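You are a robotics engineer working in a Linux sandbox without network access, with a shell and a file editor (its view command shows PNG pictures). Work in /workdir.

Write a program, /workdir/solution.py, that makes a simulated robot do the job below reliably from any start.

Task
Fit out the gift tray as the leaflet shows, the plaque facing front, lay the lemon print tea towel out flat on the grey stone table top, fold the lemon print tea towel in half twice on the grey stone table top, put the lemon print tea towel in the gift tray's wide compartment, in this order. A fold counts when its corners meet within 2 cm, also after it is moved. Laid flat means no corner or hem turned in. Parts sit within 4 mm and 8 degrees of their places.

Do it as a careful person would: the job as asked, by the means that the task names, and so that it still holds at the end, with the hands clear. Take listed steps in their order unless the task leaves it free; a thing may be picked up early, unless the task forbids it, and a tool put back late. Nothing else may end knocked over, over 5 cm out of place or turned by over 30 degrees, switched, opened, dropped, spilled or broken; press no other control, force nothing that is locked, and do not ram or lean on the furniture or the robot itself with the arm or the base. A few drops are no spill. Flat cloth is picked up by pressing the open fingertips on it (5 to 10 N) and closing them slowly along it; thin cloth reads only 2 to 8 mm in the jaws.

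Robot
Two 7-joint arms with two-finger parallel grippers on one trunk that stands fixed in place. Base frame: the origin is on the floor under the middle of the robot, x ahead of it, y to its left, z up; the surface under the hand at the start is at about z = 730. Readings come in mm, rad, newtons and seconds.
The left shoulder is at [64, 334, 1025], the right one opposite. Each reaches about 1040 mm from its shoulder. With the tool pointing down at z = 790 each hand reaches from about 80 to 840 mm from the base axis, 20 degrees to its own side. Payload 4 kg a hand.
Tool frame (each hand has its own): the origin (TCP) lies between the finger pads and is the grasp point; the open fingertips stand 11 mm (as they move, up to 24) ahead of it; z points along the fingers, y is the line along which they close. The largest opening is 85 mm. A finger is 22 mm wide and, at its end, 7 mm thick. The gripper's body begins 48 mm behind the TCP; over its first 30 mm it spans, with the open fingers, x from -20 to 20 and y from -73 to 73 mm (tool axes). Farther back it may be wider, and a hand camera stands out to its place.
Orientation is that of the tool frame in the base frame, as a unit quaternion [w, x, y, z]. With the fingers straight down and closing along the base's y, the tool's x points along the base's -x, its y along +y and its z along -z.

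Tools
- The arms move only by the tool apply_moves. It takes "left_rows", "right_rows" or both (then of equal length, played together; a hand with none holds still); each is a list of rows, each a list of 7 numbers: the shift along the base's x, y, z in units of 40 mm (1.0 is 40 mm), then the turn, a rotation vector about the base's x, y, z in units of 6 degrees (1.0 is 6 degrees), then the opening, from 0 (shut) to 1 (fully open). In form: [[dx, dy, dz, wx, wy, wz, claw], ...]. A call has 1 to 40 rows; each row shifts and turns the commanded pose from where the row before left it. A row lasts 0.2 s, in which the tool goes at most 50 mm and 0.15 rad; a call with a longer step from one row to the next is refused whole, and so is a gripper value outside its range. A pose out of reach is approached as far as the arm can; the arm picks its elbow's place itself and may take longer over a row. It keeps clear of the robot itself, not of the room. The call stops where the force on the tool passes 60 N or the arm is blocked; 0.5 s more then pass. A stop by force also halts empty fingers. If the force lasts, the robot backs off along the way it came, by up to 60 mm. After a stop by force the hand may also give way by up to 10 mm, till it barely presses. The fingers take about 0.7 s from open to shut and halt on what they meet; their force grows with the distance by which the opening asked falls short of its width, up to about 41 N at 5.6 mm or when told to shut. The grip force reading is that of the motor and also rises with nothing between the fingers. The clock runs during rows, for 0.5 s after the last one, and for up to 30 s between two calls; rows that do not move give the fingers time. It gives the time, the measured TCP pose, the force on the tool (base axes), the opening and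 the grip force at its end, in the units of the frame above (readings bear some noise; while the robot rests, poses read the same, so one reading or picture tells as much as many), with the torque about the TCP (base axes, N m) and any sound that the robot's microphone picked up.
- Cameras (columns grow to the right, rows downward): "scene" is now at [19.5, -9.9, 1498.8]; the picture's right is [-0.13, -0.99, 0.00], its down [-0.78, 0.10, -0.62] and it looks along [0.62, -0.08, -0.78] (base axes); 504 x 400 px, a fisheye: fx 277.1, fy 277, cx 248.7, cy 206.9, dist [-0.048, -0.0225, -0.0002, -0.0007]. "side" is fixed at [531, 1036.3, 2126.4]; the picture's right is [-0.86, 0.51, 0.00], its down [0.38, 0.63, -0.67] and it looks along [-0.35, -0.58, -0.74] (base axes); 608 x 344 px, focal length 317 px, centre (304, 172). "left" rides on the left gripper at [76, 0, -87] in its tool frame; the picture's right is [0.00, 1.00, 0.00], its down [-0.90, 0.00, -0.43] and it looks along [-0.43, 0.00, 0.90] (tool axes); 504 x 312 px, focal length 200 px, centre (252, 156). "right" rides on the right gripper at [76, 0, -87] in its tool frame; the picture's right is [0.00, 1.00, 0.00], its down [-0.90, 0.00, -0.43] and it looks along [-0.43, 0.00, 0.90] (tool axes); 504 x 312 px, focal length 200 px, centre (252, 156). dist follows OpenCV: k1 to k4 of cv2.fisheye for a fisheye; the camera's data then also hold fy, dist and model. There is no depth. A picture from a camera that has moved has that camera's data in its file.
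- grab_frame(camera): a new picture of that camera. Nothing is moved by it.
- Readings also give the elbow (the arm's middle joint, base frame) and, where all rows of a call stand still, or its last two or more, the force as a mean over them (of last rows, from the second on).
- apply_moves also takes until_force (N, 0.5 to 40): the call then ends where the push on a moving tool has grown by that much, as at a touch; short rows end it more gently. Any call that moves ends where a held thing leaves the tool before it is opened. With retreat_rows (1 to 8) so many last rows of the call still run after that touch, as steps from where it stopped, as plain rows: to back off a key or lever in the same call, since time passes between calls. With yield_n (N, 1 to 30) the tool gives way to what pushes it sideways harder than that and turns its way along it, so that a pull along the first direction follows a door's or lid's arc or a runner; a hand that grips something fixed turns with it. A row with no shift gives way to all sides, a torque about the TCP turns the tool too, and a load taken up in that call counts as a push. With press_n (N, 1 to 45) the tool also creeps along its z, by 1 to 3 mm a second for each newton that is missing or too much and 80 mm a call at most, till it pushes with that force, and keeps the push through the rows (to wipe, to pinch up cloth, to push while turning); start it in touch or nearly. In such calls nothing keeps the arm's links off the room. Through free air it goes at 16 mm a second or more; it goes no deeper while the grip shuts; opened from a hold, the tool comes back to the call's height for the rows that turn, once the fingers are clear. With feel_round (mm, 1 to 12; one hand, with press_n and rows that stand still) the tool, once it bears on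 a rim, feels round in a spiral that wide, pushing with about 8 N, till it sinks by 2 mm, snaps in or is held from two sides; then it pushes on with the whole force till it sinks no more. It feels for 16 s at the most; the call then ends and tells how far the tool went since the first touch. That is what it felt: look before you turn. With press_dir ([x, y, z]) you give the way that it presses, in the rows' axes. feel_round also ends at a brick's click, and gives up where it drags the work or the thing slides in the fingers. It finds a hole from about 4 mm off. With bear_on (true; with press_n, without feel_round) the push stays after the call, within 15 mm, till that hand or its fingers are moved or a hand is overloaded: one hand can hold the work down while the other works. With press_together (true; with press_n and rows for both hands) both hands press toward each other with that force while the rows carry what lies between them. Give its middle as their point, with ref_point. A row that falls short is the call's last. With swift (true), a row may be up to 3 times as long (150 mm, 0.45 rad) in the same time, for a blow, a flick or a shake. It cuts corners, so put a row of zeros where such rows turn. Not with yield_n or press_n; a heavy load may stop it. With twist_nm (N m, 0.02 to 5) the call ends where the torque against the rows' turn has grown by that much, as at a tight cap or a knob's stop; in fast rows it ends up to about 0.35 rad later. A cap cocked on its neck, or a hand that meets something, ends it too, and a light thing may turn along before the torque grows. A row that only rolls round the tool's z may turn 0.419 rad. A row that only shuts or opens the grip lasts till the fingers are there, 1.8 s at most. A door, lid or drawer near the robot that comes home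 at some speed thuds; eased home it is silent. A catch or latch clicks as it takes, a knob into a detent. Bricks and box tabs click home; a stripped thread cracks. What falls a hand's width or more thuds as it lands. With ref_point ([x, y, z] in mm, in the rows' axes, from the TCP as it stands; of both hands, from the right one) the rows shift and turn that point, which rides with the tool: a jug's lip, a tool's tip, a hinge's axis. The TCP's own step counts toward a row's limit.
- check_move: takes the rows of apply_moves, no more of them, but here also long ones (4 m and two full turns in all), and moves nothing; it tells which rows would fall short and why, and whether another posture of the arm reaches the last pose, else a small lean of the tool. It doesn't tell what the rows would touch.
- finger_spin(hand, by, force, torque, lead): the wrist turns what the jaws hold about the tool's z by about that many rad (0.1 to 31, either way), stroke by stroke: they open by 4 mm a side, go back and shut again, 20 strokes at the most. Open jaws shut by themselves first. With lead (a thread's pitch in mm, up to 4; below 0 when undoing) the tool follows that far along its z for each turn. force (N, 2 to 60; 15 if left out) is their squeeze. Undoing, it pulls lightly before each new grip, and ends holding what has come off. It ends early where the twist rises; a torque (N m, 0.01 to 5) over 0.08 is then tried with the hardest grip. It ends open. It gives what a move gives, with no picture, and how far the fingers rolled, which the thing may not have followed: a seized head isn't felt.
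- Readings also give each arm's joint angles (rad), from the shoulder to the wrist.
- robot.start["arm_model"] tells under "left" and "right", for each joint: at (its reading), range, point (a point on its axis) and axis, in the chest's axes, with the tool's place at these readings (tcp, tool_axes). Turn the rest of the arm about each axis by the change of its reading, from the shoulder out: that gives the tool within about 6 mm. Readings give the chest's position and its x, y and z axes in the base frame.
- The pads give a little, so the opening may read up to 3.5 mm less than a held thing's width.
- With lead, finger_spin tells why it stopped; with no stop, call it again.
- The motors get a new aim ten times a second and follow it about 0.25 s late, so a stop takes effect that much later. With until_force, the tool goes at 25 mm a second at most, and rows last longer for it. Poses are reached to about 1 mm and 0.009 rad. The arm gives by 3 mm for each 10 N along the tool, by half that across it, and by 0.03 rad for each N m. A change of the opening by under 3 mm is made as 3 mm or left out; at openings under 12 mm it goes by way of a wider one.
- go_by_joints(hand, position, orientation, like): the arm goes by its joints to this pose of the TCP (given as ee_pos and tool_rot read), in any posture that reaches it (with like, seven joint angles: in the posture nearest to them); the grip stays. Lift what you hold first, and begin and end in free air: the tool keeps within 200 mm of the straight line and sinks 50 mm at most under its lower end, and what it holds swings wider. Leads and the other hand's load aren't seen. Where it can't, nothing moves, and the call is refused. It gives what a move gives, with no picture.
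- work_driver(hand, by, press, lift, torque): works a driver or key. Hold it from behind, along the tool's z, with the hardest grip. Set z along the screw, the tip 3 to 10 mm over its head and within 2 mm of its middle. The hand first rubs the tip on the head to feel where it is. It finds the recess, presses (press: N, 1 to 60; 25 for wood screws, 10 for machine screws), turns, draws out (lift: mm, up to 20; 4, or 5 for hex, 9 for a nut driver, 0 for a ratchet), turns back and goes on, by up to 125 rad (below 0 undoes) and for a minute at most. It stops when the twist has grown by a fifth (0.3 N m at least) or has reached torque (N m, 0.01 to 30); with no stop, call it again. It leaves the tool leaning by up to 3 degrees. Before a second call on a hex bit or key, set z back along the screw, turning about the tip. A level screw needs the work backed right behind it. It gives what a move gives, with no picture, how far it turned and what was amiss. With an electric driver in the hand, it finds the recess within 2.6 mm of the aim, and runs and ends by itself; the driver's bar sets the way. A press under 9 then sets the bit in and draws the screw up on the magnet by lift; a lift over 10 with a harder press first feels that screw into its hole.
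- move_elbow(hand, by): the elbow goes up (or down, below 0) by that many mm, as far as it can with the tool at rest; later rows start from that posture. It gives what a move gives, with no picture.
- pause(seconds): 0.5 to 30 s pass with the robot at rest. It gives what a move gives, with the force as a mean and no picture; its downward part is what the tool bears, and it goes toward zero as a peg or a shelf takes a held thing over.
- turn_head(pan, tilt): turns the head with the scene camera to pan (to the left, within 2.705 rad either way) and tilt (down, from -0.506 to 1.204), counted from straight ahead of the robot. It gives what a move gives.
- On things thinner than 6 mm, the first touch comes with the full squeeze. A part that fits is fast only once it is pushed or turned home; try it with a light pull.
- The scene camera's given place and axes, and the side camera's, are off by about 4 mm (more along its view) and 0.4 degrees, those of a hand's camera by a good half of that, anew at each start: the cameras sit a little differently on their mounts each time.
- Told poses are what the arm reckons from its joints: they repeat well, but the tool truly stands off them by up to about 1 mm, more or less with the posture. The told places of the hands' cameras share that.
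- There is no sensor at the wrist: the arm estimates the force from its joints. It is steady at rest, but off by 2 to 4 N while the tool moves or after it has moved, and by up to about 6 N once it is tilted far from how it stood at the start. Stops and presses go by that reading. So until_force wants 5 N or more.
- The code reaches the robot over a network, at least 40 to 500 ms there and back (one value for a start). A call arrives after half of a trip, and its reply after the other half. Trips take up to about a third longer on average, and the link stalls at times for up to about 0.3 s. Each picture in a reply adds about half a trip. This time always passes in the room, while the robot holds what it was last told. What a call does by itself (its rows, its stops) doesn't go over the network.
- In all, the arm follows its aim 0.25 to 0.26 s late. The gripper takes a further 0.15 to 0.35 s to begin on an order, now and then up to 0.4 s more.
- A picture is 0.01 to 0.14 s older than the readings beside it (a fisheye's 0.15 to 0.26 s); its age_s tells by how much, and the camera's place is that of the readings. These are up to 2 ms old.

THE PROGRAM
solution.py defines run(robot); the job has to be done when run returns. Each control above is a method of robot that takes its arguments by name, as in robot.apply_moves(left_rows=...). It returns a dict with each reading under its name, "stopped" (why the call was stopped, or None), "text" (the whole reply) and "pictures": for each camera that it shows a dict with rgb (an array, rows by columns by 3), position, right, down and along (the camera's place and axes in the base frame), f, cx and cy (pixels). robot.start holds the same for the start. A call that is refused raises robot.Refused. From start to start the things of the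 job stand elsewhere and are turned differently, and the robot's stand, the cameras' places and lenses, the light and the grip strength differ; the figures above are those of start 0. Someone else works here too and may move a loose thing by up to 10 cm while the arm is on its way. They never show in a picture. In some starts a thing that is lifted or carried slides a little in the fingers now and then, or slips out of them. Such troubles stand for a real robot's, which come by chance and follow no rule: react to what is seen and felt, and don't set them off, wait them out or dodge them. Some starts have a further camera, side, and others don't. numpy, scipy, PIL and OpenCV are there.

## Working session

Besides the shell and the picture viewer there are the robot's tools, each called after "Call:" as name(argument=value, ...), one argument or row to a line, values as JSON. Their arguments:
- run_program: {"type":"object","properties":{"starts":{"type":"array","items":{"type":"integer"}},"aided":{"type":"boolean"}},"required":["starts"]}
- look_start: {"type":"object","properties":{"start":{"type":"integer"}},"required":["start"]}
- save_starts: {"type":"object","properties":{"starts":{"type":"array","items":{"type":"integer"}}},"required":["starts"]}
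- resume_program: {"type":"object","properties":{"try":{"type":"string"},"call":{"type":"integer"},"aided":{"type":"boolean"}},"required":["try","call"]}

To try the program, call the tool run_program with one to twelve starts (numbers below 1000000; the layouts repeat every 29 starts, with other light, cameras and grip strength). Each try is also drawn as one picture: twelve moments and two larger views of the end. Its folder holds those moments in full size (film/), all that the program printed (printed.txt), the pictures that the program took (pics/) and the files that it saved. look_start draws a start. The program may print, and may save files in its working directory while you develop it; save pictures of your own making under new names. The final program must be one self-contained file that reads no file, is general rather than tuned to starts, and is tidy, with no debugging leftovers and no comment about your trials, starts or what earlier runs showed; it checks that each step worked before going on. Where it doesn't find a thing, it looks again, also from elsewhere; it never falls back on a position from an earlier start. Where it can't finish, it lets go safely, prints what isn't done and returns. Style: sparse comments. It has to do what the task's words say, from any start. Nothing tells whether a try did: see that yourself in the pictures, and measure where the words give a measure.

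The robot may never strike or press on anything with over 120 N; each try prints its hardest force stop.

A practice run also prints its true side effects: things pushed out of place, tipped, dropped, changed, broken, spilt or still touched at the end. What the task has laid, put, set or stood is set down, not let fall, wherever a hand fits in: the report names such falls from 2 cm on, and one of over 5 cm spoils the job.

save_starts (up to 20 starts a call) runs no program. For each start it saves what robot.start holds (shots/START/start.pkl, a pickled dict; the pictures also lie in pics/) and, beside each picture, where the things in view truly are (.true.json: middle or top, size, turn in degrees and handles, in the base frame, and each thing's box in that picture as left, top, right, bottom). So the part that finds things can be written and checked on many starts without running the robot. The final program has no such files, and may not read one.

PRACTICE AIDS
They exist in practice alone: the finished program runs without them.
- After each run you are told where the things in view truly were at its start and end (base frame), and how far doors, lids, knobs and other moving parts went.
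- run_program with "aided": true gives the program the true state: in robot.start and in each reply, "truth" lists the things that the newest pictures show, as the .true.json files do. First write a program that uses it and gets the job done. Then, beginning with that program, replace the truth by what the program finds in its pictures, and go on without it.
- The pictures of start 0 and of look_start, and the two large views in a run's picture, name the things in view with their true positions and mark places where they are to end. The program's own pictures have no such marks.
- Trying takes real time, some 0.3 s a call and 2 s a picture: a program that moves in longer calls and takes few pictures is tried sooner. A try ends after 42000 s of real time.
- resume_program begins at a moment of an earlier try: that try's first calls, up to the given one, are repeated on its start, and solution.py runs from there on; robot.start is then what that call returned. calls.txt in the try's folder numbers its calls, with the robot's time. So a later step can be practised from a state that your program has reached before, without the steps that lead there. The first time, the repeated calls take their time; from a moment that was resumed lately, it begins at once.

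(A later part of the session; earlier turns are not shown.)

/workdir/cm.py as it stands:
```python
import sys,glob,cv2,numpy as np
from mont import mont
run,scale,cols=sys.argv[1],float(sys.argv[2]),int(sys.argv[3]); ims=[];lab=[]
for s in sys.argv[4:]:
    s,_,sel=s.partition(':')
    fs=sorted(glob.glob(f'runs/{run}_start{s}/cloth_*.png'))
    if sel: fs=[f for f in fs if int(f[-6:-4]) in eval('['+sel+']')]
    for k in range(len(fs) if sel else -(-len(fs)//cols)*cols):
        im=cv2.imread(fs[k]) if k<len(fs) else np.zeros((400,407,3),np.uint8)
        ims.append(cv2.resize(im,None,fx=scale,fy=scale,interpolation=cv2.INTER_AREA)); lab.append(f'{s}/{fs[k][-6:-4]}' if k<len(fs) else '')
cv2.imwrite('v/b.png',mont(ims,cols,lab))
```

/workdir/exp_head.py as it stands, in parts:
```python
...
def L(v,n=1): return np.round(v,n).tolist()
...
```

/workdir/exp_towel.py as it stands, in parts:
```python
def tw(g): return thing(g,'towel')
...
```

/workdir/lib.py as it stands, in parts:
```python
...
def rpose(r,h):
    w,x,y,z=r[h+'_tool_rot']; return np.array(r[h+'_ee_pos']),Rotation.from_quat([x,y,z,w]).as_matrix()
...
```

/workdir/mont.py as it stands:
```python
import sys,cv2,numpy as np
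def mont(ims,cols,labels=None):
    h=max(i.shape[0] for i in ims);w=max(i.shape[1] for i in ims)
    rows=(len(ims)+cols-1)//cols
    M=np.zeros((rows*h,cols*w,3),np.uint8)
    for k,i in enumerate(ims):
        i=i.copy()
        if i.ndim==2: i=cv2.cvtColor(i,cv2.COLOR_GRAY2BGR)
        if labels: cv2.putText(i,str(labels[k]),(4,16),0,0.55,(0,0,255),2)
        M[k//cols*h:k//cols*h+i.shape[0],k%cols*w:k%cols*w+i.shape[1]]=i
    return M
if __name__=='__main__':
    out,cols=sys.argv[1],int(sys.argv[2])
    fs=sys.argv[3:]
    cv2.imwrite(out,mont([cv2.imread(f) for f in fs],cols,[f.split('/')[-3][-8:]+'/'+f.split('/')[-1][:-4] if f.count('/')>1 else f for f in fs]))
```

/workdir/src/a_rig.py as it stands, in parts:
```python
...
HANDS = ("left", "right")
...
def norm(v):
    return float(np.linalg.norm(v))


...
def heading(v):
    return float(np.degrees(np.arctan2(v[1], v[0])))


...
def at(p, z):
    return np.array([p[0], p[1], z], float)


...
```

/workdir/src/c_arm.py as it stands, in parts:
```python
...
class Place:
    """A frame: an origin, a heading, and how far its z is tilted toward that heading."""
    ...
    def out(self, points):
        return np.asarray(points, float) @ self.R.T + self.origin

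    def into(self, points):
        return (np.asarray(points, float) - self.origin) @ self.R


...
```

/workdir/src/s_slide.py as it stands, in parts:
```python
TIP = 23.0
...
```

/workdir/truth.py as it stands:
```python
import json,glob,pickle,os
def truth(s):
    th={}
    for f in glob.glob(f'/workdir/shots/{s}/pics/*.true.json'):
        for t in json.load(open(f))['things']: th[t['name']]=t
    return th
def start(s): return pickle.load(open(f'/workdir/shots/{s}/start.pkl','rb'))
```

Call:
run_program(
  starts=[128,129,130,131,132,133,134,135,136,137,138,139],
  aided=true,
)

```text
start 128: the program ran to its end; ended at 1263 s after 479 calls; force stops 0; side effects: none; picture: runs/035_start128/film.png
truly, at the start (base frame, mm): wooden gift tray middle [480.0, -716.0, 748.0], turned -71.0 degrees; tray divider middle [403.0, -36.0, 761.0], turned -86.0 degrees; blue gift cup middle [467.0, 12.0, 764.0], turned -24.0 degrees; yellow gift cup middle [367.0, 82.0, 764.0], turned 32.0 degrees; green gift cup middle [270.0, 28.0, 764.0], turned 43.0 degrees; citrus candle middle [470.0, 145.0, 748.0], turned 177.0 degrees; gift plaque middle [519.0, 60.0, 768.0], turned -86.0 degrees; lemon print tea towel middle [375.0, -316.0, 749.0], its own corners [[458.0, -292.0, 731.0], [322.0, -218.0, 731.0], [337.0, -456.0, 731.0], [494.0, -354.0, 731.0]], 30% lying open; grey stone table top top [632.0, -307.0, 730.0], turned 94.0 degrees; gift tray's wide compartment top [465.0, -672.0, 736.0], turned -71.0 degrees; cup board middle [399.0, 23.0, 740.0], turned -86.0 degrees
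truly, at the end (base frame, mm): wooden gift tray middle [477.0, -716.0, 748.0], turned -72.0 degrees; tray divider middle [493.0, -768.0, 759.0], turned -72.0 degrees; blue gift cup middle [415.0, -842.0, 764.0], turned 26.0 degrees; yellow gift cup middle [470.0, -824.0, 764.0], turned 7.0 degrees; green gift cup middle [525.0, -806.0, 764.0], turned 15.0 degrees; citrus candle middle [581.0, -787.0, 765.0], turned -147.0 degrees; gift plaque middle [619.0, -774.0, 768.0], turned -72.0 degrees; lemon print tea towel middle [504.0, -677.0, 752.0], its own corners [[377.0, -784.0, 737.0], [511.0, -661.0, 737.0], [497.0, -697.0, 737.0], [399.0, -781.0, 737.0]], 27% lying open; grey stone table top top [632.0, -307.0, 730.0], turned 94.0 degrees; gift tray's wide compartment top [463.0, -672.0, 736.0], turned -72.0 degrees; folded blue t-shirt middle [563.0, 515.0, 781.0], turned -86.0 degrees; folded blue t-shirt middle [564.0, 510.0, 761.0], turned -85.0 degrees; terracotta tile middle [368.0, 511.0, 734.0], turned -86.0 degrees; folded blue t-shirt middle [562.0, 516.0, 740.0], turned -88.0 degrees

start 129: the program ran to its end; ended at 939 s after 376 calls; force stops 0; side effects: none; picture: runs/035_start129/film.png
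truly, at the start (base frame, mm): wooden gift tray middle [502.0, -428.0, 748.0], turned -92.0 degrees; tray divider middle [396.0, 250.0, 761.0], turned -75.0 degrees; blue gift cup middle [295.0, 284.0, 764.0], turned 10.0 degrees; yellow gift cup middle [371.0, 389.0, 764.0], turned -102.0 degrees; green gift cup middle [297.0, 357.0, 764.0], turned -63.0 degrees; citrus candle middle [424.0, 314.0, 764.0], turned -107.0 degrees; gift plaque middle [491.0, 366.0, 768.0], turned -75.0 degrees; lemon print tea towel middle [461.0, -45.0, 749.0], its own corners [[548.0, -1.0, 731.0], [401.0, 63.0, 731.0], [432.0, -179.0, 731.0], [614.0, -73.0, 731.0]], 32% lying open; grey stone table top top [632.0, -22.0, 730.0], turned 95.0 degrees; gift tray's wide compartment top [504.0, -382.0, 736.0], turned -92.0 degrees; cup board middle [380.0, 308.0, 740.0], turned -75.0 degrees; gift tray leaflet middle [890.0, -357.0, 863.0], turned -90.0 degrees
truly, at the end (base frame, mm): wooden gift tray middle [480.0, -283.0, 748.0], turned -107.0 degrees; tray divider middle [466.0, -336.0, 759.0], turned -106.0 degrees; blue gift cup middle [737.0, 344.0, 757.0], turned -7.0 degrees; yellow gift cup middle [827.0, 428.0, 764.0], turned -112.0 degrees; green gift cup middle [748.0, 408.0, 764.0], turned -73.0 degrees; citrus candle middle [800.0, 374.0, 764.0], turned -117.0 degrees; lemon print tea towel middle [481.0, -244.0, 746.0], its own corners [[563.0, -347.0, 743.0], [569.0, -327.0, 746.0], [547.0, -356.0, 753.0], [556.0, -345.0, 741.0]], 25% lying open; grey stone table top top [632.0, -22.0, 730.0], turned 95.0 degrees; gift tray's wide compartment top [493.0, -239.0, 736.0], turned -107.0 degrees; gift tray leaflet middle [890.0, -357.0, 863.0], turned -90.0 degrees

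start 130: the program ran to its end; ended at 1056 s after 446 calls; force stops 0; side effects: none; picture: runs/035_start130/film.png
truly, at the start (base frame, mm): wooden gift tray middle [392.0, -631.0, 748.0], turned -84.0 degrees; tray divider middle [407.0, 76.0, 761.0], turned -90.0 degrees; blue gift cup middle [317.0, 131.0, 764.0], turned 87.0 degrees; yellow gift cup middle [409.0, 191.0, 764.0], turned -90.0 degrees; green gift cup middle [321.0, 202.0, 764.0], turned -133.0 degrees; citrus candle middle [491.0, 168.0, 764.0], turned -178.0 degrees; gift plaque middle [528.0, 164.0, 768.0], turned -90.0 degrees; lemon print tea towel middle [369.0, -204.0, 746.0], its own corners [[459.0, -195.0, 731.0], [339.0, -86.0, 731.0], [324.0, -335.0, 731.0], [481.0, -212.0, 741.0]], 30% lying open; grey stone table top top [603.0, -227.0, 730.0], turned 90.0 degrees; gift tray's wide compartment top [387.0, -585.0, 736.0], turned -84.0 degrees; cup board middle [406.0, 136.0, 740.0], turned -90.0 degrees; gift tray leaflet middle [832.0, -499.0, 863.0], turned -82.0 degrees
truly, at the end (base frame, mm): wooden gift tray middle [389.0, -629.0, 748.0], turned -85.0 degrees; tray divider middle [393.0, -684.0, 759.0], turned -85.0 degrees; blue gift cup middle [300.0, -739.0, 764.0], turned 17.0 degrees; yellow gift cup middle [358.0, -733.0, 764.0], turned -133.0 degrees; green gift cup middle [416.0, -728.0, 764.0], turned 177.0 degrees; citrus candle middle [473.0, -723.0, 765.0], turned -158.0 degrees; gift plaque middle [514.0, -718.0, 768.0], turned -85.0 degrees; lemon print tea towel middle [388.0, -589.0, 739.0], its own corners [[496.0, -658.0, 740.0], [498.0, -649.0, 741.0], [497.0, -652.0, 737.0], [501.0, -658.0, 738.0]], 27% lying open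; grey stone table top top [603.0, -227.0, 730.0], turned 90.0 degrees; gift tray's wide compartment top [384.0, -583.0, 736.0], turned -85.0 degrees; folded blue t-shirt middle [593.0, 597.0, 781.0], turned -90.0 degrees; terracotta tile middle [399.0, 608.0, 734.0], turned -90.0 degrees; folded blue t-shirt middle [594.0, 592.0, 761.0], turned -89.0 degrees; folded blue t-shirt middle [592.0, 599.0, 740.0], turned -92.0 degrees

start 131: the program ran to its end; ended at 890 s after 363 calls; force stops 0; side effects: none; picture: runs/035_start131/film.png
truly, at the start (base frame, mm): wooden gift tray middle [382.0, -733.0, 748.0], turned -105.0 degrees; tray divider middle [414.0, -79.0, 761.0], turned -111.0 degrees; blue gift cup middle [430.0, -28.0, 764.0], turned 26.0 degrees; yellow gift cup middle [345.0, 147.0, 749.0], turned 163.0 degrees; green gift cup middle [454.0, 111.0, 749.0], turned -25.0 degrees; citrus candle middle [366.0, 4.0, 764.0], turned 101.0 degrees; gift plaque middle [560.0, -40.0, 768.0], turned -111.0 degrees; lemon print tea towel middle [326.0, -336.0, 747.0], its own corners [[409.0, -349.0, 731.0], [319.0, -222.0, 731.0], [219.0, -442.0, 731.0], [429.0, -414.0, 732.0]], 31% lying open; grey stone table top top [605.0, -354.0, 730.0], turned 85.0 degrees; gift tray's wide compartment top [394.0, -689.0, 736.0], turned -105.0 degrees; cup board middle [436.0, -22.0, 740.0], turned -111.0 degrees; gift tray leaflet middle [760.0, -667.0, 863.0], turned -92.0 degrees
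truly, at the end (base frame, mm): wooden gift tray middle [382.0, -733.0, 748.0], turned -105.0 degrees; tray divider middle [369.0, -786.0, 759.0], turned -105.0 degrees; blue gift cup middle [262.0, -805.0, 764.0], turned -19.0 degrees; yellow gift cup middle [318.0, -820.0, 764.0], turned 48.0 degrees; green gift cup middle [374.0, -835.0, 764.0], turned -95.0 degrees; citrus candle middle [431.0, -850.0, 765.0], turned 72.0 degrees; gift plaque middle [469.0, -859.0, 768.0], turned -105.0 degrees; lemon print tea towel middle [402.0, -85.0, 735.0], its own corners [[220.0, 43.0, 723.0], [292.0, -202.0, 731.0], [575.0, -189.0, 731.0], [529.0, 75.0, 731.0]], 57% lying open; grey stone table top top [605.0, -354.0, 730.0], turned 85.0 degrees; gift tray's wide compartment top [394.0, -688.0, 736.0], turned -105.0 degrees; folded blue t-shirt middle [663.0, 468.0, 781.0], turned -95.0 degrees; folded blue t-shirt middle [663.0, 463.0, 761.0], turned -94.0 degrees; folded blue t-shirt middle [662.0, 470.0, 740.0], turned -96.0 degrees; terracotta tile middle [470.0, 495.0, 734.0], turned -95.0 degrees

start 132: the program ran to its end; ended at 1035 s after 446 calls; force stops 0; side effects: gt towel is still touched; picture: runs/035_start132/film.png
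truly, at the start (base frame, mm): wooden gift tray middle [490.0, -655.0, 748.0], turned 171.0 degrees; tray divider middle [445.0, 59.0, 761.0], turned -68.0 degrees; blue gift cup middle [357.0, 106.0, 764.0], turned -150.0 degrees; yellow gift cup middle [405.0, 167.0, 764.0], turned -68.0 degrees; green gift cup middle [283.0, 98.0, 764.0], turned 67.0 degrees; citrus candle middle [457.0, 124.0, 764.0], turned 81.0 degrees; gift plaque middle [525.0, 186.0, 768.0], turned -68.0 degrees; lemon print tea towel middle [367.0, -204.0, 749.0], its own corners [[450.0, -182.0, 731.0], [314.0, -101.0, 731.0], [336.0, -347.0, 731.0], [504.0, -203.0, 731.0]], 29% lying open; grey stone table top top [608.0, -237.0, 730.0], turned 90.0 degrees; gift tray's wide compartment top [536.0, -663.0, 736.0], turned 171.0 degrees; cup board middle [423.0, 115.0, 740.0], turned -68.0 degrees; gift tray leaflet middle [834.0, -484.0, 863.0], turned -83.0 degrees
truly, at the end (base frame, mm): wooden gift tray middle [420.0, -318.0, 748.0], turned -112.0 degrees; tray divider middle [398.0, -369.0, 759.0], turned -112.0 degrees; blue gift cup middle [291.0, -375.0, 764.0], turned 152.0 degrees; yellow gift cup middle [345.0, -397.0, 764.0], turned -141.0 degrees; green gift cup middle [398.0, -419.0, 764.0], turned -18.0 degrees; citrus candle middle [452.0, -440.0, 765.0], turned 34.0 degrees; gift plaque middle [488.0, -456.0, 768.0], turned -112.0 degrees; lemon print tea towel middle [423.0, 109.0, 836.0], its own corners [[430.0, 131.0, 731.0], [443.0, 51.0, 731.0], [479.0, 54.0, 742.0], [349.0, 100.0, 731.0]], 12% lying open; grey stone table top top [608.0, -237.0, 730.0], turned 90.0 degrees; gift tray's wide compartment top [437.0, -276.0, 736.0], turned -112.0 degrees

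start 133: the program ran to its end; ended at 1115 s after 418 calls; force stops 0; side effects: none; picture: runs/035_start133/film.png
truly, at the start (base frame, mm): wooden gift tray middle [403.0, -695.0, 748.0], turned -88.0 degrees; tray divider middle [386.0, 2.0, 761.0], turned -93.0 degrees; blue gift cup middle [359.0, 66.0, 764.0], turned 114.0 degrees; yellow gift cup middle [334.0, 200.0, 749.0], turned -18.0 degrees; green gift cup middle [258.0, 79.0, 764.0], turned 76.0 degrees; citrus candle middle [448.0, 63.0, 764.0], turned -93.0 degrees; gift plaque middle [513.0, 82.0, 768.0], turned -93.0 degrees; lemon print tea towel middle [352.0, -285.0, 748.0], its own corners [[444.0, -286.0, 731.0], [328.0, -178.0, 731.0], [285.0, -407.0, 731.0], [468.0, -342.0, 732.0]], 30% lying open; grey stone table top top [588.0, -281.0, 730.0], turned 88.0 degrees; gift tray's wide compartment top [401.0, -649.0, 736.0], turned -88.0 degrees; cup board middle [390.0, 62.0, 740.0], turned -93.0 degrees; gift tray leaflet middle [739.0, -540.0, 863.0], turned -98.0 degrees
truly, at the end (base frame, mm): wooden gift tray middle [400.0, -695.0, 748.0], turned -88.0 degrees; tray divider middle [401.0, -749.0, 759.0], turned -88.0 degrees; blue gift cup middle [305.0, -799.0, 764.0], turned 146.0 degrees; yellow gift cup middle [363.0, -797.0, 764.0], turned -85.0 degrees; green gift cup middle [421.0, -795.0, 764.0], turned 69.0 degrees; citrus candle middle [480.0, -792.0, 765.0], turned -118.0 degrees; gift plaque middle [520.0, -791.0, 768.0], turned -88.0 degrees; lemon print tea towel middle [371.0, -655.0, 748.0], its own corners [[332.0, -715.0, 737.0], [502.0, -715.0, 740.0], [497.0, -722.0, 737.0], [339.0, -706.0, 737.0]], 29% lying open; grey stone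 table top top [588.0, -281.0, 730.0], turned 88.0 degrees; gift tray's wide compartment top [399.0, -649.0, 736.0], turned -88.0 degrees; terracotta tile middle [415.0, 561.0, 734.0], turned -92.0 degrees; folded blue t-shirt middle [609.0, 543.0, 781.0], turned -92.0 degrees; folded blue t-shirt middle [610.0, 538.0, 761.0], turned -91.0 degrees; folded blue t-shirt middle [608.0, 545.0, 740.0], turned -94.0 degrees; gift tray leaflet middle [739.0, -540.0, 863.0], turned -98.0 degrees

start 134: the program ran to its end; ended at 1100 s after 475 calls; force stops 0; side effects: none; picture: runs/035_start134/film.png
truly, at the start (base frame, mm): wooden gift tray middle [535.0, -527.0, 748.0], turned -82.0 degrees; tray divider middle [396.0, 158.0, 761.0], turned -86.0 degrees; blue gift cup middle [256.0, 333.0, 749.0], turned 1.0 degrees; yellow gift cup middle [417.0, 300.0, 764.0], turned -97.0 degrees; green gift cup middle [444.0, 220.0, 764.0], turned 2.0 degrees; citrus candle middle [503.0, 349.0, 749.0], turned -158.0 degrees; gift plaque middle [512.0, 254.0, 768.0], turned -86.0 degrees; lemon print tea towel middle [386.0, -83.0, 747.0], its own corners [[467.0, -66.0, 731.0], [354.0, 28.0, 731.0], [348.0, -219.0, 731.0], [483.0, -92.0, 734.0]], 30% lying open; grey stone table top top [624.0, -113.0, 730.0], turned 94.0 degrees; gift tray's wide compartment top [529.0, -481.0, 736.0], turned -82.0 degrees; cup board middle [392.0, 218.0, 740.0], turned -86.0 degrees
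truly, at the end (base frame, mm): wooden gift tray middle [528.0, -522.0, 748.0], turned -82.0 degrees; tray divider middle [534.0, -577.0, 759.0], turned -82.0 degrees; blue gift cup middle [444.0, -635.0, 764.0], turned -157.0 degrees; yellow gift cup middle [501.0, -628.0, 764.0], turned 159.0 degrees; green gift cup middle [559.0, -620.0, 764.0], turned -29.0 degrees; citrus candle middle [617.0, -612.0, 765.0], turned -144.0 degrees; gift plaque middle [657.0, -606.0, 768.0], turned -82.0 degrees; lemon print tea towel middle [526.0, -483.0, 741.0], its own corners [[639.0, -550.0, 739.0], [636.0, -528.0, 763.0], [647.0, -532.0, 737.0], [638.0, -549.0, 737.0]], 27% lying open; grey stone table top top [624.0, -113.0, 730.0], turned 94.0 degrees; gift tray's wide compartment top [522.0, -477.0, 736.0], turned -82.0 degrees; folded blue t-shirt middle [557.0, 709.0, 781.0], turned -86.0 degrees; folded blue t-shirt middle [558.0, 704.0, 761.0], turned -85.0 degrees; terracotta tile middle [362.0, 706.0, 734.0], turned -86.0 degrees; folded blue t-shirt middle [556.0, 710.0, 740.0], turned -88.0 degrees

start 135: the program ran to its end; ended at 1012 s after 413 calls; force stops 0; side effects: none; picture: runs/035_start135/film.png
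truly, at the start (base frame, mm): wooden gift tray middle [503.0, -769.0, 748.0], turned -95.0 degrees; tray divider middle [405.0, -76.0, 761.0], turned -74.0 degrees; blue gift cup middle [370.0, -41.0, 764.0], turned 3.0 degrees; yellow gift cup middle [462.0, 2.0, 764.0], turned 25.0 degrees; green gift cup middle [306.0, 82.0, 749.0], turned -153.0 degrees; citrus candle middle [432.0, 54.0, 764.0], turned 99.0 degrees; gift plaque middle [497.0, 42.0, 768.0], turned -74.0 degrees; lemon print tea towel middle [387.0, -381.0, 753.0], its own corners [[470.0, -363.0, 731.0], [350.0, -267.0, 731.0], [325.0, -510.0, 731.0], [491.0, -410.0, 731.0]], 26% lying open; grey stone table top top [641.0, -360.0, 730.0], turned 96.0 degrees; gift tray's wide compartment top [507.0, -723.0, 736.0], turned -95.0 degrees; cup board middle [388.0, -18.0, 740.0], turned -74.0 degrees
truly, at the end (base frame, mm): wooden gift tray middle [502.0, -768.0, 748.0], turned -95.0 degrees; tray divider middle [497.0, -824.0, 759.0], turned 85.0 degrees; blue gift cup middle [380.0, -247.0, 756.0], turned -124.0 degrees; yellow gift cup middle [454.0, -866.0, 764.0], turned -24.0 degrees; green gift cup middle [512.0, -870.0, 764.0], turned 7.0 degrees; citrus candle middle [568.0, -875.0, 765.0], turned -146.0 degrees; gift plaque middle [609.0, -879.0, 768.0], turned -95.0 degrees; lemon print tea towel middle [450.0, -162.0, 739.0], its own corners [[532.0, -47.0, 731.0], [232.0, -263.0, 733.0], [372.0, 9.0, 731.0], [603.0, -81.0, 731.0]], 49% lying open; grey stone table top top [641.0, -360.0, 730.0], turned 96.0 degrees; gift tray's wide compartment top [506.0, -722.0, 736.0], turned -95.0 degrees; folded blue t-shirt middle [537.0, 458.0, 781.0], turned -84.0 degrees; folded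 blue t-shirt middle [538.0, 453.0, 761.0], turned -82.0 degrees; folded blue t-shirt middle [536.0, 459.0, 740.0], turned -85.0 degrees; terracotta tile middle [343.0, 447.0, 734.0], turned -84.0 degrees

start 136: the program ran to its end; ended at 800 s after 320 calls; force stops 0; side effects: none; picture: runs/035_start136/film.png
truly, at the start (base frame, mm): wooden gift tray middle [378.0, -712.0, 748.0], turned -88.0 degrees; tray divider middle [456.0, -32.0, 761.0], turned -74.0 degrees; blue gift cup middle [388.0, 15.0, 764.0], turned -74.0 degrees; yellow gift cup middle [383.0, 84.0, 764.0], turned 66.0 degrees; green gift cup middle [317.0, -9.0, 764.0], turned 95.0 degrees; citrus candle middle [499.0, 118.0, 764.0], turned -174.0 degrees; gift plaque middle [548.0, 87.0, 768.0], turned -74.0 degrees; lemon print tea towel middle [346.0, -298.0, 746.0], its own corners [[427.0, -288.0, 731.0], [316.0, -179.0, 731.0], [286.0, -429.0, 731.0], [464.0, -319.0, 735.0]], 32% lying open; grey stone table top top [597.0, -312.0, 730.0], turned 88.0 degrees; gift tray's wide compartment top [376.0, -666.0, 736.0], turned -88.0 degrees; cup board middle [439.0, 25.0, 740.0], turned -74.0 degrees
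truly, at the end (base frame, mm): wooden gift tray middle [378.0, -712.0, 748.0], turned -88.0 degrees; tray divider middle [380.0, -767.0, 759.0], turned -87.0 degrees; blue gift cup middle [284.0, -817.0, 764.0], turned -41.0 degrees; yellow gift cup middle [342.0, -815.0, 764.0], turned 39.0 degrees; green gift cup middle [400.0, -812.0, 764.0], turned 68.0 degrees; citrus candle middle [459.0, -810.0, 765.0], turned 173.0 degrees; gift plaque middle [497.0, -809.0, 768.0], turned -87.0 degrees; lemon print tea towel middle [411.0, 115.0, 749.0], its own corners [[403.0, 121.0, 731.0], [364.0, 139.0, 766.0], [429.0, 240.0, 755.0], [383.0, -21.0, 731.0]], 27% lying open; grey stone table top top [597.0, -312.0, 730.0], turned 88.0 degrees; folded blue t-shirt middle [608.0, 512.0, 781.0], turned -92.0 degrees; folded blue t-shirt middle [609.0, 507.0, 761.0], turned -91.0 degrees; folded blue t-shirt middle [607.0, 513.0, 740.0], turned -93.0 degrees; terracotta tile middle [414.0, 528.0, 734.0], turned -92.0 degrees

start 137: the program ran to its end; ended at 713 s after 340 calls; force stops 0; side effects: none; picture: runs/035_start137/film.png
truly, at the start (base frame, mm): wooden gift tray middle [433.0, -463.0, 748.0], turned -12.0 degrees; tray divider middle [409.0, 219.0, 761.0], turned -95.0 degrees; blue gift cup middle [331.0, 294.0, 764.0], turned -149.0 degrees; yellow gift cup middle [421.0, 333.0, 764.0], turned -95.0 degrees; green gift cup middle [292.0, 419.0, 749.0], turned -179.0 degrees; citrus candle middle [457.0, 272.0, 764.0], turned -174.0 degrees; gift plaque middle [537.0, 296.0, 768.0], turned -95.0 degrees; lemon print tea towel middle [382.0, -77.0, 746.0], its own corners [[462.0, -63.0, 731.0], [337.0, 30.0, 731.0],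 [333.0, -209.0, 731.0], [502.0, -123.0, 731.0]], 32% lying open; grey stone table top top [610.0, -61.0, 730.0], turned 88.0 degrees; gift tray's wide compartment top [388.0, -454.0, 736.0], turned -12.0 degrees; cup board middle [413.0, 278.0, 740.0], turned -95.0 degrees; gift tray leaflet middle [810.0, -354.0, 863.0], turned -90.0 degrees
truly, at the end (base frame, mm): wooden gift tray middle [406.0, -298.0, 748.0], turned -112.0 degrees; tray divider middle [387.0, -349.0, 759.0], turned -112.0 degrees; blue gift cup middle [278.0, -354.0, 764.0], turned -127.0 degrees; yellow gift cup middle [332.0, -377.0, 764.0], turned 175.0 degrees; green gift cup middle [385.0, -399.0, 764.0], turned 97.0 degrees; citrus candle middle [440.0, -420.0, 765.0], turned 98.0 degrees; gift plaque middle [473.0, -433.0, 768.0], turned -112.0 degrees; lemon print tea towel middle [359.0, 10.0, 742.0], its own corners [[297.0, 169.0, 731.0], [399.0, -25.0, 731.0], [246.0, -44.0, 731.0], [305.0, 177.0, 731.0]], 32% lying open; grey stone table top top [610.0, -61.0, 730.0], turned 88.0 degrees; gift tray's wide compartment top [424.0, -255.0, 736.0], turned -112.0 degrees

start 138: the program ran to its end; ended at 277 s after 120 calls; force stops 0; side effects: none; picture: runs/035_start138/film.png
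truly, at the start (base frame, mm): wooden gift tray middle [379.0, -824.0, 748.0], turned -98.0 degrees; tray divider middle [404.0, -121.0, 761.0], turned -94.0 degrees; blue gift cup middle [356.0, -53.0, 764.0], turned -94.0 degrees; yellow gift cup middle [295.0, -66.0, 764.0], turned 179.0 degrees; green gift cup middle [375.0, 18.0, 764.0], turned 149.0 degrees; citrus candle middle [478.0, -40.0, 764.0], turned 104.0 degrees; gift plaque middle [531.0, -41.0, 768.0], turned -94.0 degrees; lemon print tea towel middle [369.0, -438.0, 748.0], its own corners [[456.0, -414.0, 731.0], [336.0, -317.0, 731.0], [321.0, -566.0, 731.0], [479.0, -455.0, 731.0]], 30% lying open; grey stone table top top [593.0, -425.0, 730.0], turned 85.0 degrees; gift tray's wide compartment top [385.0, -778.0, 736.0], turned -98.0 degrees; cup board middle [408.0, -61.0, 740.0], turned -94.0 degrees; gift tray leaflet middle [792.0, -778.0, 863.0], turned -96.0 degrees
truly, at the end (base frame, mm): wooden gift tray middle [379.0, -824.0, 748.0], turned -98.0 degrees; tray divider middle [372.0, -879.0, 759.0], turned -98.0 degrees; blue gift cup middle [356.0, -53.0, 764.0], turned -94.0 degrees; yellow gift cup middle [295.0, -66.0, 764.0], turned 179.0 degrees; green gift cup middle [375.0, 18.0, 764.0], turned 149.0 degrees; citrus candle middle [416.0, -82.0, 764.0], turned 111.0 degrees; gift plaque middle [515.0, -400.0, 760.0], turned -7.0 degrees; lemon print tea towel middle [369.0, -438.0, 748.0], its own corners [[456.0, -414.0, 731.0], [336.0, -317.0, 731.0], [321.0, -566.0, 731.0], [479.0, -455.0, 731.0]], 30% lying open; grey stone table top top [593.0, -425.0, 730.0], turned 85.0 degrees; gift tray's wide compartment top [386.0, -778.0, 736.0], turned -98.0 degrees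; gift tray leaflet middle [792.0, -778.0, 863.0], turned -96.0 degrees

start 139: the program ran to its end; ended at 863 s after 398 calls; force stops 0; side effects: none; picture: runs/035_start139/film.png
truly, at the start (base frame, mm): wooden gift tray middle [583.0, -475.0, 748.0], turned -81.0 degrees; tray divider middle [402.0, 209.0, 761.0], turned -90.0 degrees; blue gift cup middle [350.0, 274.0, 764.0], turned -90.0 degrees; yellow gift cup middle [434.0, 337.0, 764.0], turned 115.0 degrees; green gift cup middle [273.0, 337.0, 764.0], turned -67.0 degrees; citrus candle middle [290.0, 257.0, 764.0], turned 101.0 degrees; gift plaque middle [524.0, 297.0, 768.0], turned -90.0 degrees; lemon print tea towel middle [499.0, -72.0, 747.0], its own corners [[572.0, -42.0, 731.0], [434.0, 22.0, 731.0], [466.0, -215.0, 731.0], [638.0, -32.0, 731.0]], 34% lying open; grey stone table top top [640.0, -45.0, 730.0], turned 95.0 degrees; gift tray's wide compartment top [576.0, -429.0, 736.0], turned -81.0 degrees; cup board middle [402.0, 269.0, 740.0], turned -90.0 degrees
truly, at the end (base frame, mm): wooden gift tray middle [583.0, -469.0, 748.0], turned -80.0 degrees; tray divider middle [591.0, -523.0, 759.0], turned -80.0 degrees; blue gift cup middle [503.0, -585.0, 764.0], turned 23.0 degrees; yellow gift cup middle [560.0, -575.0, 764.0], turned 18.0 degrees; green gift cup middle [617.0, -565.0, 764.0], turned 39.0 degrees; citrus candle middle [675.0, -555.0, 765.0], turned 19.0 degrees; gift plaque middle [710.0, -549.0, 768.0], turned -80.0 degrees; lemon print tea towel middle [595.0, -436.0, 757.0], its own corners [[590.0, -519.0, 745.0], [501.0, -520.0, 739.0], [487.0, -526.0, 737.0], [624.0, -511.0, 740.0]], 25% lying open; grey stone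 table top top [640.0, -45.0, 730.0], turned 95.0 degrees; gift tray's wide compartment top [575.0, -423.0, 736.0], turned -80.0 degrees; folded blue t-shirt middle [549.0, 774.0, 781.0], turned -84.0 degrees; folded blue t-shirt middle [550.0, 769.0, 761.0], turned -83.0 degrees; terracotta tile middle [355.0, 765.0, 734.0], turned -85.0 degrees; folded blue t-shirt middle [548.0, 775.0, 740.0], turned -86.0 degrees; cup board middle [414.0, 269.0, 740.0], turned -90.0 degrees
```

```bash
cd /workdir && cat > tw.sh <<'E'
# tw.sh RUN [starts]: towel part of the logs, compact
r=$1; shift
for d in $( [ $# -gt 0 ] && for s in $@; do echo runs/${r}_start$s; done || ls -d runs/${r}_start* ); do echo -n "== ${d##*start} "; sed -n '/^TOWEL/,$p' $d/out.txt | sed 's/\[\[.*\]\]//; s/ c=.* r=[0-9]*//; s/ 8[45]\.[0-9] 8[45]\.[0-9]//; s/^\(S[0-9]*\)r a=/\1 /; s/\(hem=[0-9.]*\|n=[0-3]\) 0\.[0-9]*$/\1/; s/ hem=1.00//; s/ cost [-0-9.]*//; s/pinch right/p/; s/ left / /; s/ swing [-0-9]*//; s/\/[0-9]*//g; s/, /,/g' | cut -c1-110 | grep -v '^  !\|^TOWEL\|slid\|stretched\|^  File\|^    [a-z~^ ]' | tr '\n' '|' | sed 's/  */ /g'; echo; done
E
bash tw.sh 035
```

```text
== 128 S1 0.32 n=1 0.3| lay flap 0 span 222 yaw 90| p 3.7 3.1|S2 0.45 n=2 0.46| lay flap 60 span 300 yaw 90| p 3.7 2.4|S3 0.50 n=1 0.5| lay flap 0 span 290 yaw 90| p 2.4 4.4|S4 0.50 n=1 0.5| lay flap 0 span 296 yaw 90| p 2.7 6.1|S5 0.59 n=1 0.58| lay flap 86 span 225 yaw 90| p 2.7 4.1|S6 0.69 n=2 0.68| lay flap 55 span 278 yaw -90| p 2.7 2.7|S7 0.86 n=3 0.86| lay flap 55 span 343 yaw 0| p 2.4 2.7|S8 0.81 n=4 [253,432,255,444] [5,6,4,3] hem=0.98 0.81| smooth 57 240| drawn 0.0 right 0.0|S9 0.96 n=4 [293,432,296,446] [3,2,2,3] hem=0.98 0.94| smooth 21 299| drawn 0.0 right 0.0|S10 0.97 n=4 [308,433,296,436] [5,4,4,3] hem=0.98 0.96|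 smooth 17 274| drawn 0.0 right 0.0|S11 0.98 n=4 [303,430,307,441] [4,4,4,3] hem=0.98 0.97| smooth 15 421| drawn 0.0 right 0.0|S12 0.99 n=4 [309,450,309,437] [3,2,3,4] 0.98|SPREAD True 547 [309,450,309,437]| p 2.7 2.7|S13 0.52 n=2 0.52|FOLD1 [330. 232.] [312,216,325,221] [16,20,297,313,313,328]| drawn right 2.7| drawn 2.7 right 2.7| drawn 4.4 right 2.7| held c=407 [13,21,238,251,254,267] 4.4 2.7| laid c=412 [11,17,23,30,43,52] 4.1 2.7|S14 0.28 n=0 0.27|FOLD2 [183. 237.] [150,220,183,209] [11,16,22,30,43,52]|S15 0.28 n=0 0.27| held c=440 [11,12,14,39,42,52] 2.7 2.4| laid c=445 [24,38,128,149,163,183] 2.7 2.4|TRAY [24,38,128,149,163,183] |HOME 0.27 85.3 35.7|
== 129 S1 0.32 n=1 0.32| lay flap 0 span 220 yaw -90| p 2.9 3.9|S2 0.43 n=2 0.42| lay flap 0 span 223 yaw -90| p 3.9 3.1| put_down Slipped: a thing slips out of the fingers|S3 0.17 n=0 0.16| lay flap 0 span 141 yaw -90| p 3.9 7.3|S4 0.28 n=1 0.28| loosen| p 2.9|S5 0.37 n=2 0.37| lay flap 0 span 361 yaw 0| p 3.1 14.0|S6 0.88 n=2 0.88| lay flap 55 span 277 yaw 90| p 2.9 3.1|S7 0.83 n=3 0.83| lay flap 54 span 277 yaw -90| p 2.9 2.9|S8 0.84 n=4 [300,380,310,382] [5,6,2,2] 0.84| smooth 64 357| drawn 0.0 right 0.0|S9 0.99 n=4 [307,443,314,441] [2,3,3,3] 1.0|SPREAD True 413 [310,444,312,441]| p 2.9 2.9|S10 0.51 n=2 0.5|FOLD1 [331. 230.] [325,222,310,214] [13,16,302,315,317,330]| drawn 2.9| drawn 2.9 right 3.1| drawn 2.9 right 3.1| drawn 2.3 right 3.6| held c=326 [4,14,243,244,256,257] 2.3 3.6| laid c=331 [9,13,14,23,28,33] 2.3 3.1|S11 0.26 n=1 0.26|FOLD2 [170. 240.] [158,216,142,233] [9,12,13,22,27,32]|S12 0.26 n=1 0.26| held c=362 [8,9,12,22,26,33] 8.1 5.2| laid c=367 [8,17,19,22,24,37] 4.7 4.7||<run_path>.Trouble: the hand does not get to [ 486. 371. 1053.]||
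== 130 S1 0.30 n=1 0.3| loosen| pinch 4.1|S2 0.38 n=0 0.37| lay flap 0 span 218 yaw 90| p 4.4 3.0|S3 0.68 n=1 0.69| lay flap 0 span 348 yaw 0| p 3.0 3.3|S4 0.77 n=1 0.77| lay flap 0 span 371 yaw 0| p 3.0 3.3|S5 0.72 n=1 0.72| lay flap 0 span 311 yaw 90| p 3.0 4.4|S6 0.82 n=2 0.82| lay flap 55 span 260 yaw 90| p 3.0 1.9|S7 0.86 n=4 [301,369,313,381] [10,1,-1,3] hem=0.99 0.86| smooth 80 373| drawn 0.0 right 0.0|S8 0.99 n=4 [311,444,288,434] [9,1,6,1] 1.0| smooth 25 289| drawn 0.0 right 0.0|S9 0.99 n=4 [309,437,307,436] [10,2,12,1] 1.0| lay flap 54 span 277 yaw -90| p 3.0 3.0|S10 0.85 n=4 [309,380,307,371] [11,5,5,1] 0.85| smooth 71 360| drawn 0.0 right 0.0|S11 1.00 n=4 [307,447,307,446] [9,1,6,0] 1.0|SPREAD True 456 [309,447,307,444]| p 3.0 3.0|S12 0.51 n=2 0.52|FOLD1 [320. 234.] [312,223,311,221] [5,5,310,311,312,313]| drawn 4.1| drawn 4.1 right 5.5| held c=371 [4,5,257,258,262,263] 4.1 5.5| laid c=376 [4,4,4,18,20,22] 4.1 5.5|S13 0.27 n=1 0.26|FOLD2 [167. 237.] [159,234,158,225] [4,4,4,18,20,22]|S14 0.27 n=1 0.26| held c=406 [4,4,4,18,20,22] 4.1 5.9| laid c=411 [5,6,7,7,9,9] 4.1 4.8|TRAY [5,6,7,7,10,10] |HOME 0.27 35.5 85.1|
== 131 S1 0.31 n=0 0.31| loosen| pinch 12.1|S2 0.26 n=1 0.24| lay flap 0 span 215 yaw -90| p 4.0 11.5|S3 0.22 n=0 0.23| lay flap 0 span 309 yaw -90| p 4.0 4.0|S4 0.24 n=1 0.25| loosen| p 3.7|S5 0.40 n=0 0.4| lay flap 0 span 350 yaw 0| p 4.3 3.7| put_down Slipped: the towel slips out of the fingers|S6 0.18 n=0 0.18| lay flap 0 span 136 yaw 90| p 4.3 6.5|S7 0.31 n=0 0.31| loosen| pinch 2.5|S8 0.48 n=1 0.47| lay flap 0 span 256 yaw -90| p 3.1 4.3|S9 0.73 n=1 0.74| lay flap 125 span 250 yaw -90| p 2.8 3.1|S10 0.57 n=3 0.57|SPREAD False 459 [282,265,306,253]|
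== 132 S1 0.29 n=0 0.29| lay flap 0 span 214 yaw 90| p 3.7 3.1|S2 0.74 n=1 0.74| lay flap 80 span 248 yaw 90| p 2.7 3.1|S3 0.67 n=4 [303,323,345,234] [8,5,6,-2] hem=0.83 0.66| lay flap 55 span 278 yaw -90| p 2.7 2.7|S4 0.87 n=4 [301,386,309,387] [5,8,2,2] 0.88| smooth 58 372| drawn 0.0 right 0.0|S5 0.99 n=4 [309,447,298,440] [4,8,1,0] 1.0| smooth 19 297| drawn 0.0 right 0.0|S6 0.99 n=4 [309,447,301,446] [3,7,3,0] 1.0| smooth 15 290| drawn 0.0 right 0.0|S7 0.99 n=4 [306,447,301,446] [3,7,4,-2] 1.0| smooth 16 292| drawn 0.0 right 0.0|S8 0.99 n=4 [306,449,306,440] [3,6,3,1] 1.0|SPREAD True 300 [309,447,306,440]| p 3.1 2.7|S9 0.51 n=2 0.51|FOLD1 [324. 231.] [315,219,315,223] [10,11,303,312,313,322]| drawn 4.1| drawn 4.1 right 3.1| drawn 4.1 right 3.7| held c=410 [9,10,239,248,249,258] 4.1 3.7| laid c=415 [13,112,150,162,168,181] 4.1 3.7|S10 0.33 n=2 0.33|FOLD2 [242. 268.] [146,221,158,266] [13,112,150,162,168,181]|S11 0.33 n=2 0.33| held c=445 [8,108,152,160,168,175] 8.2 0.0|~~~~~~~~~~~~~~~^^^^|<run_path>.Slipped: the towel slips out of the fingers||
== 133 S1 0.31 n=0 0.3| loosen| p 2.9|S2 0.24 n=1 0.24| lay flap 0 span 206 yaw -90| p 6.7 3.6|S3 0.30 n=2 0.29| lay flap 0 span 182 yaw 90| p 2.9 3.6|S4 0.81 n=3 0.82| lay flap 56 span 410 yaw 0| p 4.1 4.1|S5 0.76 n=3 0.76| lay flap 55 span 207 yaw 90| p 2.4 3.6|S6 0.90 n=3 0.89| lay flap 55 span 282 yaw -90| p 3.6 3.1|S7 0.85 n=4 [304,385,307,373] [5,9,2,4] 0.85| smooth 71 360| drawn 0.0 right 0.0|S8 1.01 n=4 [310,440,308,448] [4,6,4,3] 1.0|SPREAD True 383 [310,440,308,448]| p 2.9 2.9|S9 0.52 n=2 0.51|FOLD1 [322. 232.] [310,220,313,224] [5,9,307,312,312,317]| drawn 4.8| drawn 4.3 right 3.6| held c=346 [5,6,252,257,257,261] 4.3 3.6| laid c=351 [6,11,16,18,27,28] 4.3 3.1|S10 0.28 n=1 0.28|FOLD2 [171. 237.] [165,233,160,226] [7,10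,16,19,27,29]|S11 0.28 n=1 0.28| held c=381 [6,14,15,19,26,28] 6.0 2.9| laid c=386 [11,12,158,164,169,175] 4.8 2.9|TRAY [11,12,158,164,169,175] |HOME 0.29 85.2 35.5|
== 134 S1 0.30 n=1 0.3| lay flap 0 span 190 yaw 90| p 2.7 4.3|S2 0.55 n=1 0.55| lay flap 0 span 312 yaw 90| p 3.2 2.7|S3 0.65 n=0 0.65| lay flap 81 span 210 yaw 90| p 2.7 4.3|S4 0.46 n=2 0.47| lay flap 85 span 217 yaw -90| p 2.7 1.9|S5 0.56 n=3 0.55| lay flap 0 span 387 yaw 0| p 2.7 5.9|S6 0.95 n=3 0.95| lay flap 54 span 271 yaw -90| p 3.2 3.2|S7 0.85 n=4 [304,377,307,379] [6,6,4,3] 0.83| smooth 66 361| drawn 0.0 right 0.0|S8 1.01 n=4 [312,444,308,450] [2,3,3,2] 1.0|SPREAD True 380 [312,444,308,450]| p 2.7 2.7|S9 0.51 n=2 0.51|FOLD1 [323. 231.] [313,220,315,226] [7,24,304,310,314,320]| drawn 3.5| drawn 3.5 right 4.1| held c=397 [6,25,256,261,267,271] 3.5 4.1| laid c=402 [10,13,19,22,24,25] 3.2 3.5|S10 0.27 n=1 0.27|FOLD2 [168. 237.] [157,229,160,225] [10,14,20,21,24,24]|S11 0.27 n=1 0.27| held c=441 [9,13,17,23,25,25] 5.1 7.3| laid c=446 [2,21,22,28,28,29] 2.4 6.5|TRAY [2,21,22,28,28,29] |HOME 0.27 35.6 84.8|
== 135 S1 0.28 n=0 0.26| lay flap 0 span 207 yaw -90| p 4.0 3.5| put_down Slipped: a thing slips out of the fingers|S2 0.47 n=1 0.46| lay flap 0 span 204 yaw -90| p 4.0 3.2| put_down Slipped: a thing slips out of the fingers|S3 0.17 n=0 0.43| lay flap 0 span 168 yaw 90| p 4.0 12.8|S4 0.44 n=0 0.43| loosen| p 3.5|S5 0.33 n=0 0.43| lay flap 0 span 203 yaw 90| p 3.2 3.2| put_down Slipped: a thing slips out of the fingers|S6 0.16 n=0 0.43| loosen| pinch 12.0|S7 0.28 n=0 0.43| lay flap 0 span 213 yaw -90| p 7.2 3.5|S8 0.50 n=4 [412,79,169,305] [4,1,2,5] hem=0.69 0.49|SPREAD False 374 [326,136,284,302]|
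== 136 S1 0.34 n=0 0.32| lay flap 67 span 223 yaw -90| p 0.7 4.8| p 2.0|S2 0.45 n=2 0.45| lay flap 0 span 279 yaw -90| p 3.1 2.7|S3 0.66 n=2 0.65| lay flap 0 span 288 yaw -90| p 4.1 3.7|S4 0.60 n=1 0.59| lay flap 0 span 299 yaw -90| p 4.1 4.1|S5 0.59 n=2 0.58| loosen| p 3.1|S6 0.34 n=0 0.34| lay flap 0 span 358 yaw 0| p 4.8 3.1|S7 0.55 n=2 0.54| lay flap 0 span 224 yaw -90| p 2.7 1.7| put_down Slipped: a thing slips out of the fingers|S8 0.15 n=0 0.14| loosen| pinch 3.7|S9 0.28 n=0 0.27|SPREAD False 454 [126,232,155,246]|
== 137 S1 0.32 n=1 0.32| lay flap 0 span 195 yaw 90| p 3.6 2.8|S2 0.62 n=2 0.62| lay flap 54 span 372 yaw 0| p 4.0 2.8|S3 0.77 n=4 [234,443,244,448] [4,5,10,1] hem=0.98 0.77| smooth 77 223| drawn 0.0 right 0.0|S4 0.96 n=4 [288,448,283,447] [5,0,7,2] 0.95| smooth 30 296| drawn 0.0 right 0.0|S5 0.97 n=4 [297,438,296,445] [4,1,5,0] 0.97| smooth 18 298| drawn 0.0 right 0.0|S6 0.97 n=4 [300,446,303,433] [4,3,5,1] 0.97|SPREAD False 206 [300,446,301,435]| p 2.8 3.2|S7 0.52 n=2 0.52|FOLD1 [331. 230.] [313,220,321,214] [16,20,294,310,310,326]| drawn right 3.6| drawn 14.0 right 2.8| held c=300 [14,19,245,259,263,277] 14.0 2.8| laid c=305 [13,153,196,207,254,260] 13.6 2.4|S8 0.35 n=1 0.35|FOLD2 [219. 309.] [193,222,151,293] [11,153,196,206,256,260]|S9 0.32 n=1 0.32| held c=339 [11,154,219,220,223,230] 0.0 0.0|~~~~~~~~~~~~~~~^^^^|<run_path>.Slipped: the towel slips out of the fingers||
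== 138 |<run_path>.Trouble: the board cannot be reached||
== 139 S1 0.35 n=1 0.34| lay flap 0 span 244 yaw 90| p 5.3 3.3|S2 0.67 n=1 0.66| lay flap 54 span 269 yaw -90| p 3.3 3.3|S3 0.69 n=2 0.68| lay flap 56 span 281 yaw 90| p 3.3 2.4|S4 0.87 n=4 [310,386,308,378] [3,4,6,4] 0.86| smooth 67 375| drawn 0.0 right 0.0|S5 1.00 n=4 [306,444,310,438] [2,5,2,2] 0.98|SPREAD False 189 [306,444,310,438]| p 2.9 3.3|S6 0.51 n=2 0.51|FOLD1 [322. 230.] [315,226,310,219] [6,9,307,311,313,317]| drawn right 5.9| drawn 3.3 right 5.9| drawn 3.5 right 5.9| drawn 4.0 right 5.9| held c=321 [5,8,240,245,245,250] 4.0 5.9| laid c=326 [4,8,9,27,27,35] 3.5 4.0|S7 0.28 n=1 0.27|FOLD2 [169. 241.] [163,233,166,227] [4,9,9,27,27,35]|S8 0.28 n=1 0.27| held c=357 [7,9,14,21,27,35] 5.3 6.8| laid c=362 [15,35,89,103,123,137] 2.4 5.9|TRAY [15,34,91,105,124,138] |HOME 0.25 36.3 85.1|
```

```bash
cd /workdir && cat > t31.py <<'E'
"""true corners at the 'held' / 'laid' moments, in the frame of the two fingertips (x across the held line, y from right to left hand)"""
from lib import *
import re
for a in sys.argv[2:]:
    run='%s_start%s'%(sys.argv[1],a); L=pickle.load(open(f'runs/{run}/log.pkl','rb')); print(a)
    for kind,c in re.findall(r'(held|laid) c=(\d+)',open(f'runs/{run}/out.txt').read()):
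        now={}; T={}
        for e in L[:int(c)]: now.update(e[2]); T.update({t['name']:t for t in e[2].get('truth') or []})
        l,r=[(lambda p,R:p+TIP*R[:,2])(*rpose(now,h)) for h in HANDS]; F=Place(at((l+r)/2,730),heading(l-r)-90)
        q=F.into(T['lemon print tea towel']['own_corners']).round().astype(int)
        print('  ',kind,c,'half %.0f'%(norm(l-r)/2),' '.join('%d,%d,%d'%tuple(k) for k in q),[now[h+'_gripper_width'] for h in HANDS])
E
python3 t31.py 035 128 129 130 132 133 134 137 139; python3 cm.py 035 0.5 6 128:12,13,14 129:9,10,11 130:11,12,13 133:8,9,10 134:8,9,10 139:5,6,7
```

```text
128
   held 407 half 94 -120,124,1 -107,124,1 146,105,1 130,105,14 [4.4, 2.7]
   laid 412 half 95 -133,114,4 -112,120,1 -156,93,5 -117,110,1 [4.1, 2.7]
   held 440 half 92 -138,113,3 -124,115,1 -166,85,6 -129,105,1 [2.7, 2.4]
   laid 445 half 93 -137,116,7 -62,-51,7 -91,-26,7 -140,92,7 [2.7, 2.4]
129
   held 326 half 91 -121,-115,1 -108,-113,6 136,-106,3 135,-103,1 [2.3, 3.6]
   laid 331 half 92 -138,-103,4 -112,-105,10 -142,-95,1 -130,-93,3 [2.3, 3.1]
   held 362 half 88 -139,-94,4 -115,-99,10 -144,-88,1 -132,-88,3 [8.1, 5.2]
   laid 367 half 87 -138,-100,15 -116,-99,17 -151,-88,23 -138,-92,12 [4.7, 4.7]
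130
   held 371 half 93 -131,-109,1 -126,-111,1 132,-118,7 131,-115,4 [4.1, 5.5]
   laid 376 half 93 -140,-105,3 -136,-107,3 -121,-116,1 -139,-108,1 [4.1, 5.5]
   held 406 half 94 -141,-105,3 -137,-107,3 -122,-116,1 -140,-108,1 [4.1, 5.9]
   laid 411 half 94 -142,-108,10 -134,-111,11 -136,-107,7 -142,-112,7 [4.1, 4.8]
132
   held 410 half 94 139,-114,1 129,-115,2 -119,-122,1 -110,-123,1 [4.1, 3.7]
   laid 415 half 94 -117,57,1 -117,-111,4 -114,-124,3 -215,3,1 [4.1, 3.7]
   held 445 half 91 -126,59,1 -132,-109,6 -128,-116,6 -223,11,1 [8.2, 0.0]
133
   held 346 half 93 -133,-110,3 -129,-114,3 128,-116,2 123,-118,1 [4.3, 3.6]
   laid 351 half 95 -143,-105,5 -134,-111,8 -117,-108,1 -144,-101,1 [4.3, 3.1]
   held 381 half 95 -150,-103,5 -138,-110,8 -125,-107,1 -151,-98,1 [6.0, 2.9]
   laid 386 half 95 -123,66,7 -137,-108,8 -141,-97,7 -114,59,7 [4.8, 2.9]
134
   held 397 half 92 -137,-105,1 -125,-101,23 135,-108,3 130,-106,1 [3.5, 4.1]
   laid 402 half 94 -140,-100,2 -127,-94,23 -121,-102,1 -131,-94,1 [3.2, 3.5]
   held 441 half 91 -141,-115,2 -131,-109,24 -124,-115,1 -135,-109,1 [5.1, 7.3]
   laid 446 half 92 -147,-107,9 -133,-107,33 -128,-117,7 -146,-107,7 [2.4, 6.5]
137
   held 300 half 93 138,108,3 124,107,1 -139,103,1 -121,111,3 [14.0, 2.8]
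   laid 305 half 93 -122,109,1 -54,-136,1 -194,-73,1 -112,117,1 [13.6, 2.4]
   held 339 half 92 -129,117,1 -38,-83,1 -192,-94,1 -120,124,1 [0.0, 0.0]
139
   held 321 half 93 -126,122,4 -121,122,5 119,128,1 125,122,1 [4.0, 5.9]
   laid 326 half 93 -144,108,3 -135,107,5 -111,118,1 -136,107,1 [3.5, 4.0]
   held 357 half 94 -152,105,4 -139,108,4 -120,118,1 -144,106,1 [5.3, 6.8]
   laid 362 half 94 -150,0,14 -136,88,9 -140,102,7 -146,-35,9 [2.4, 5.9]
```

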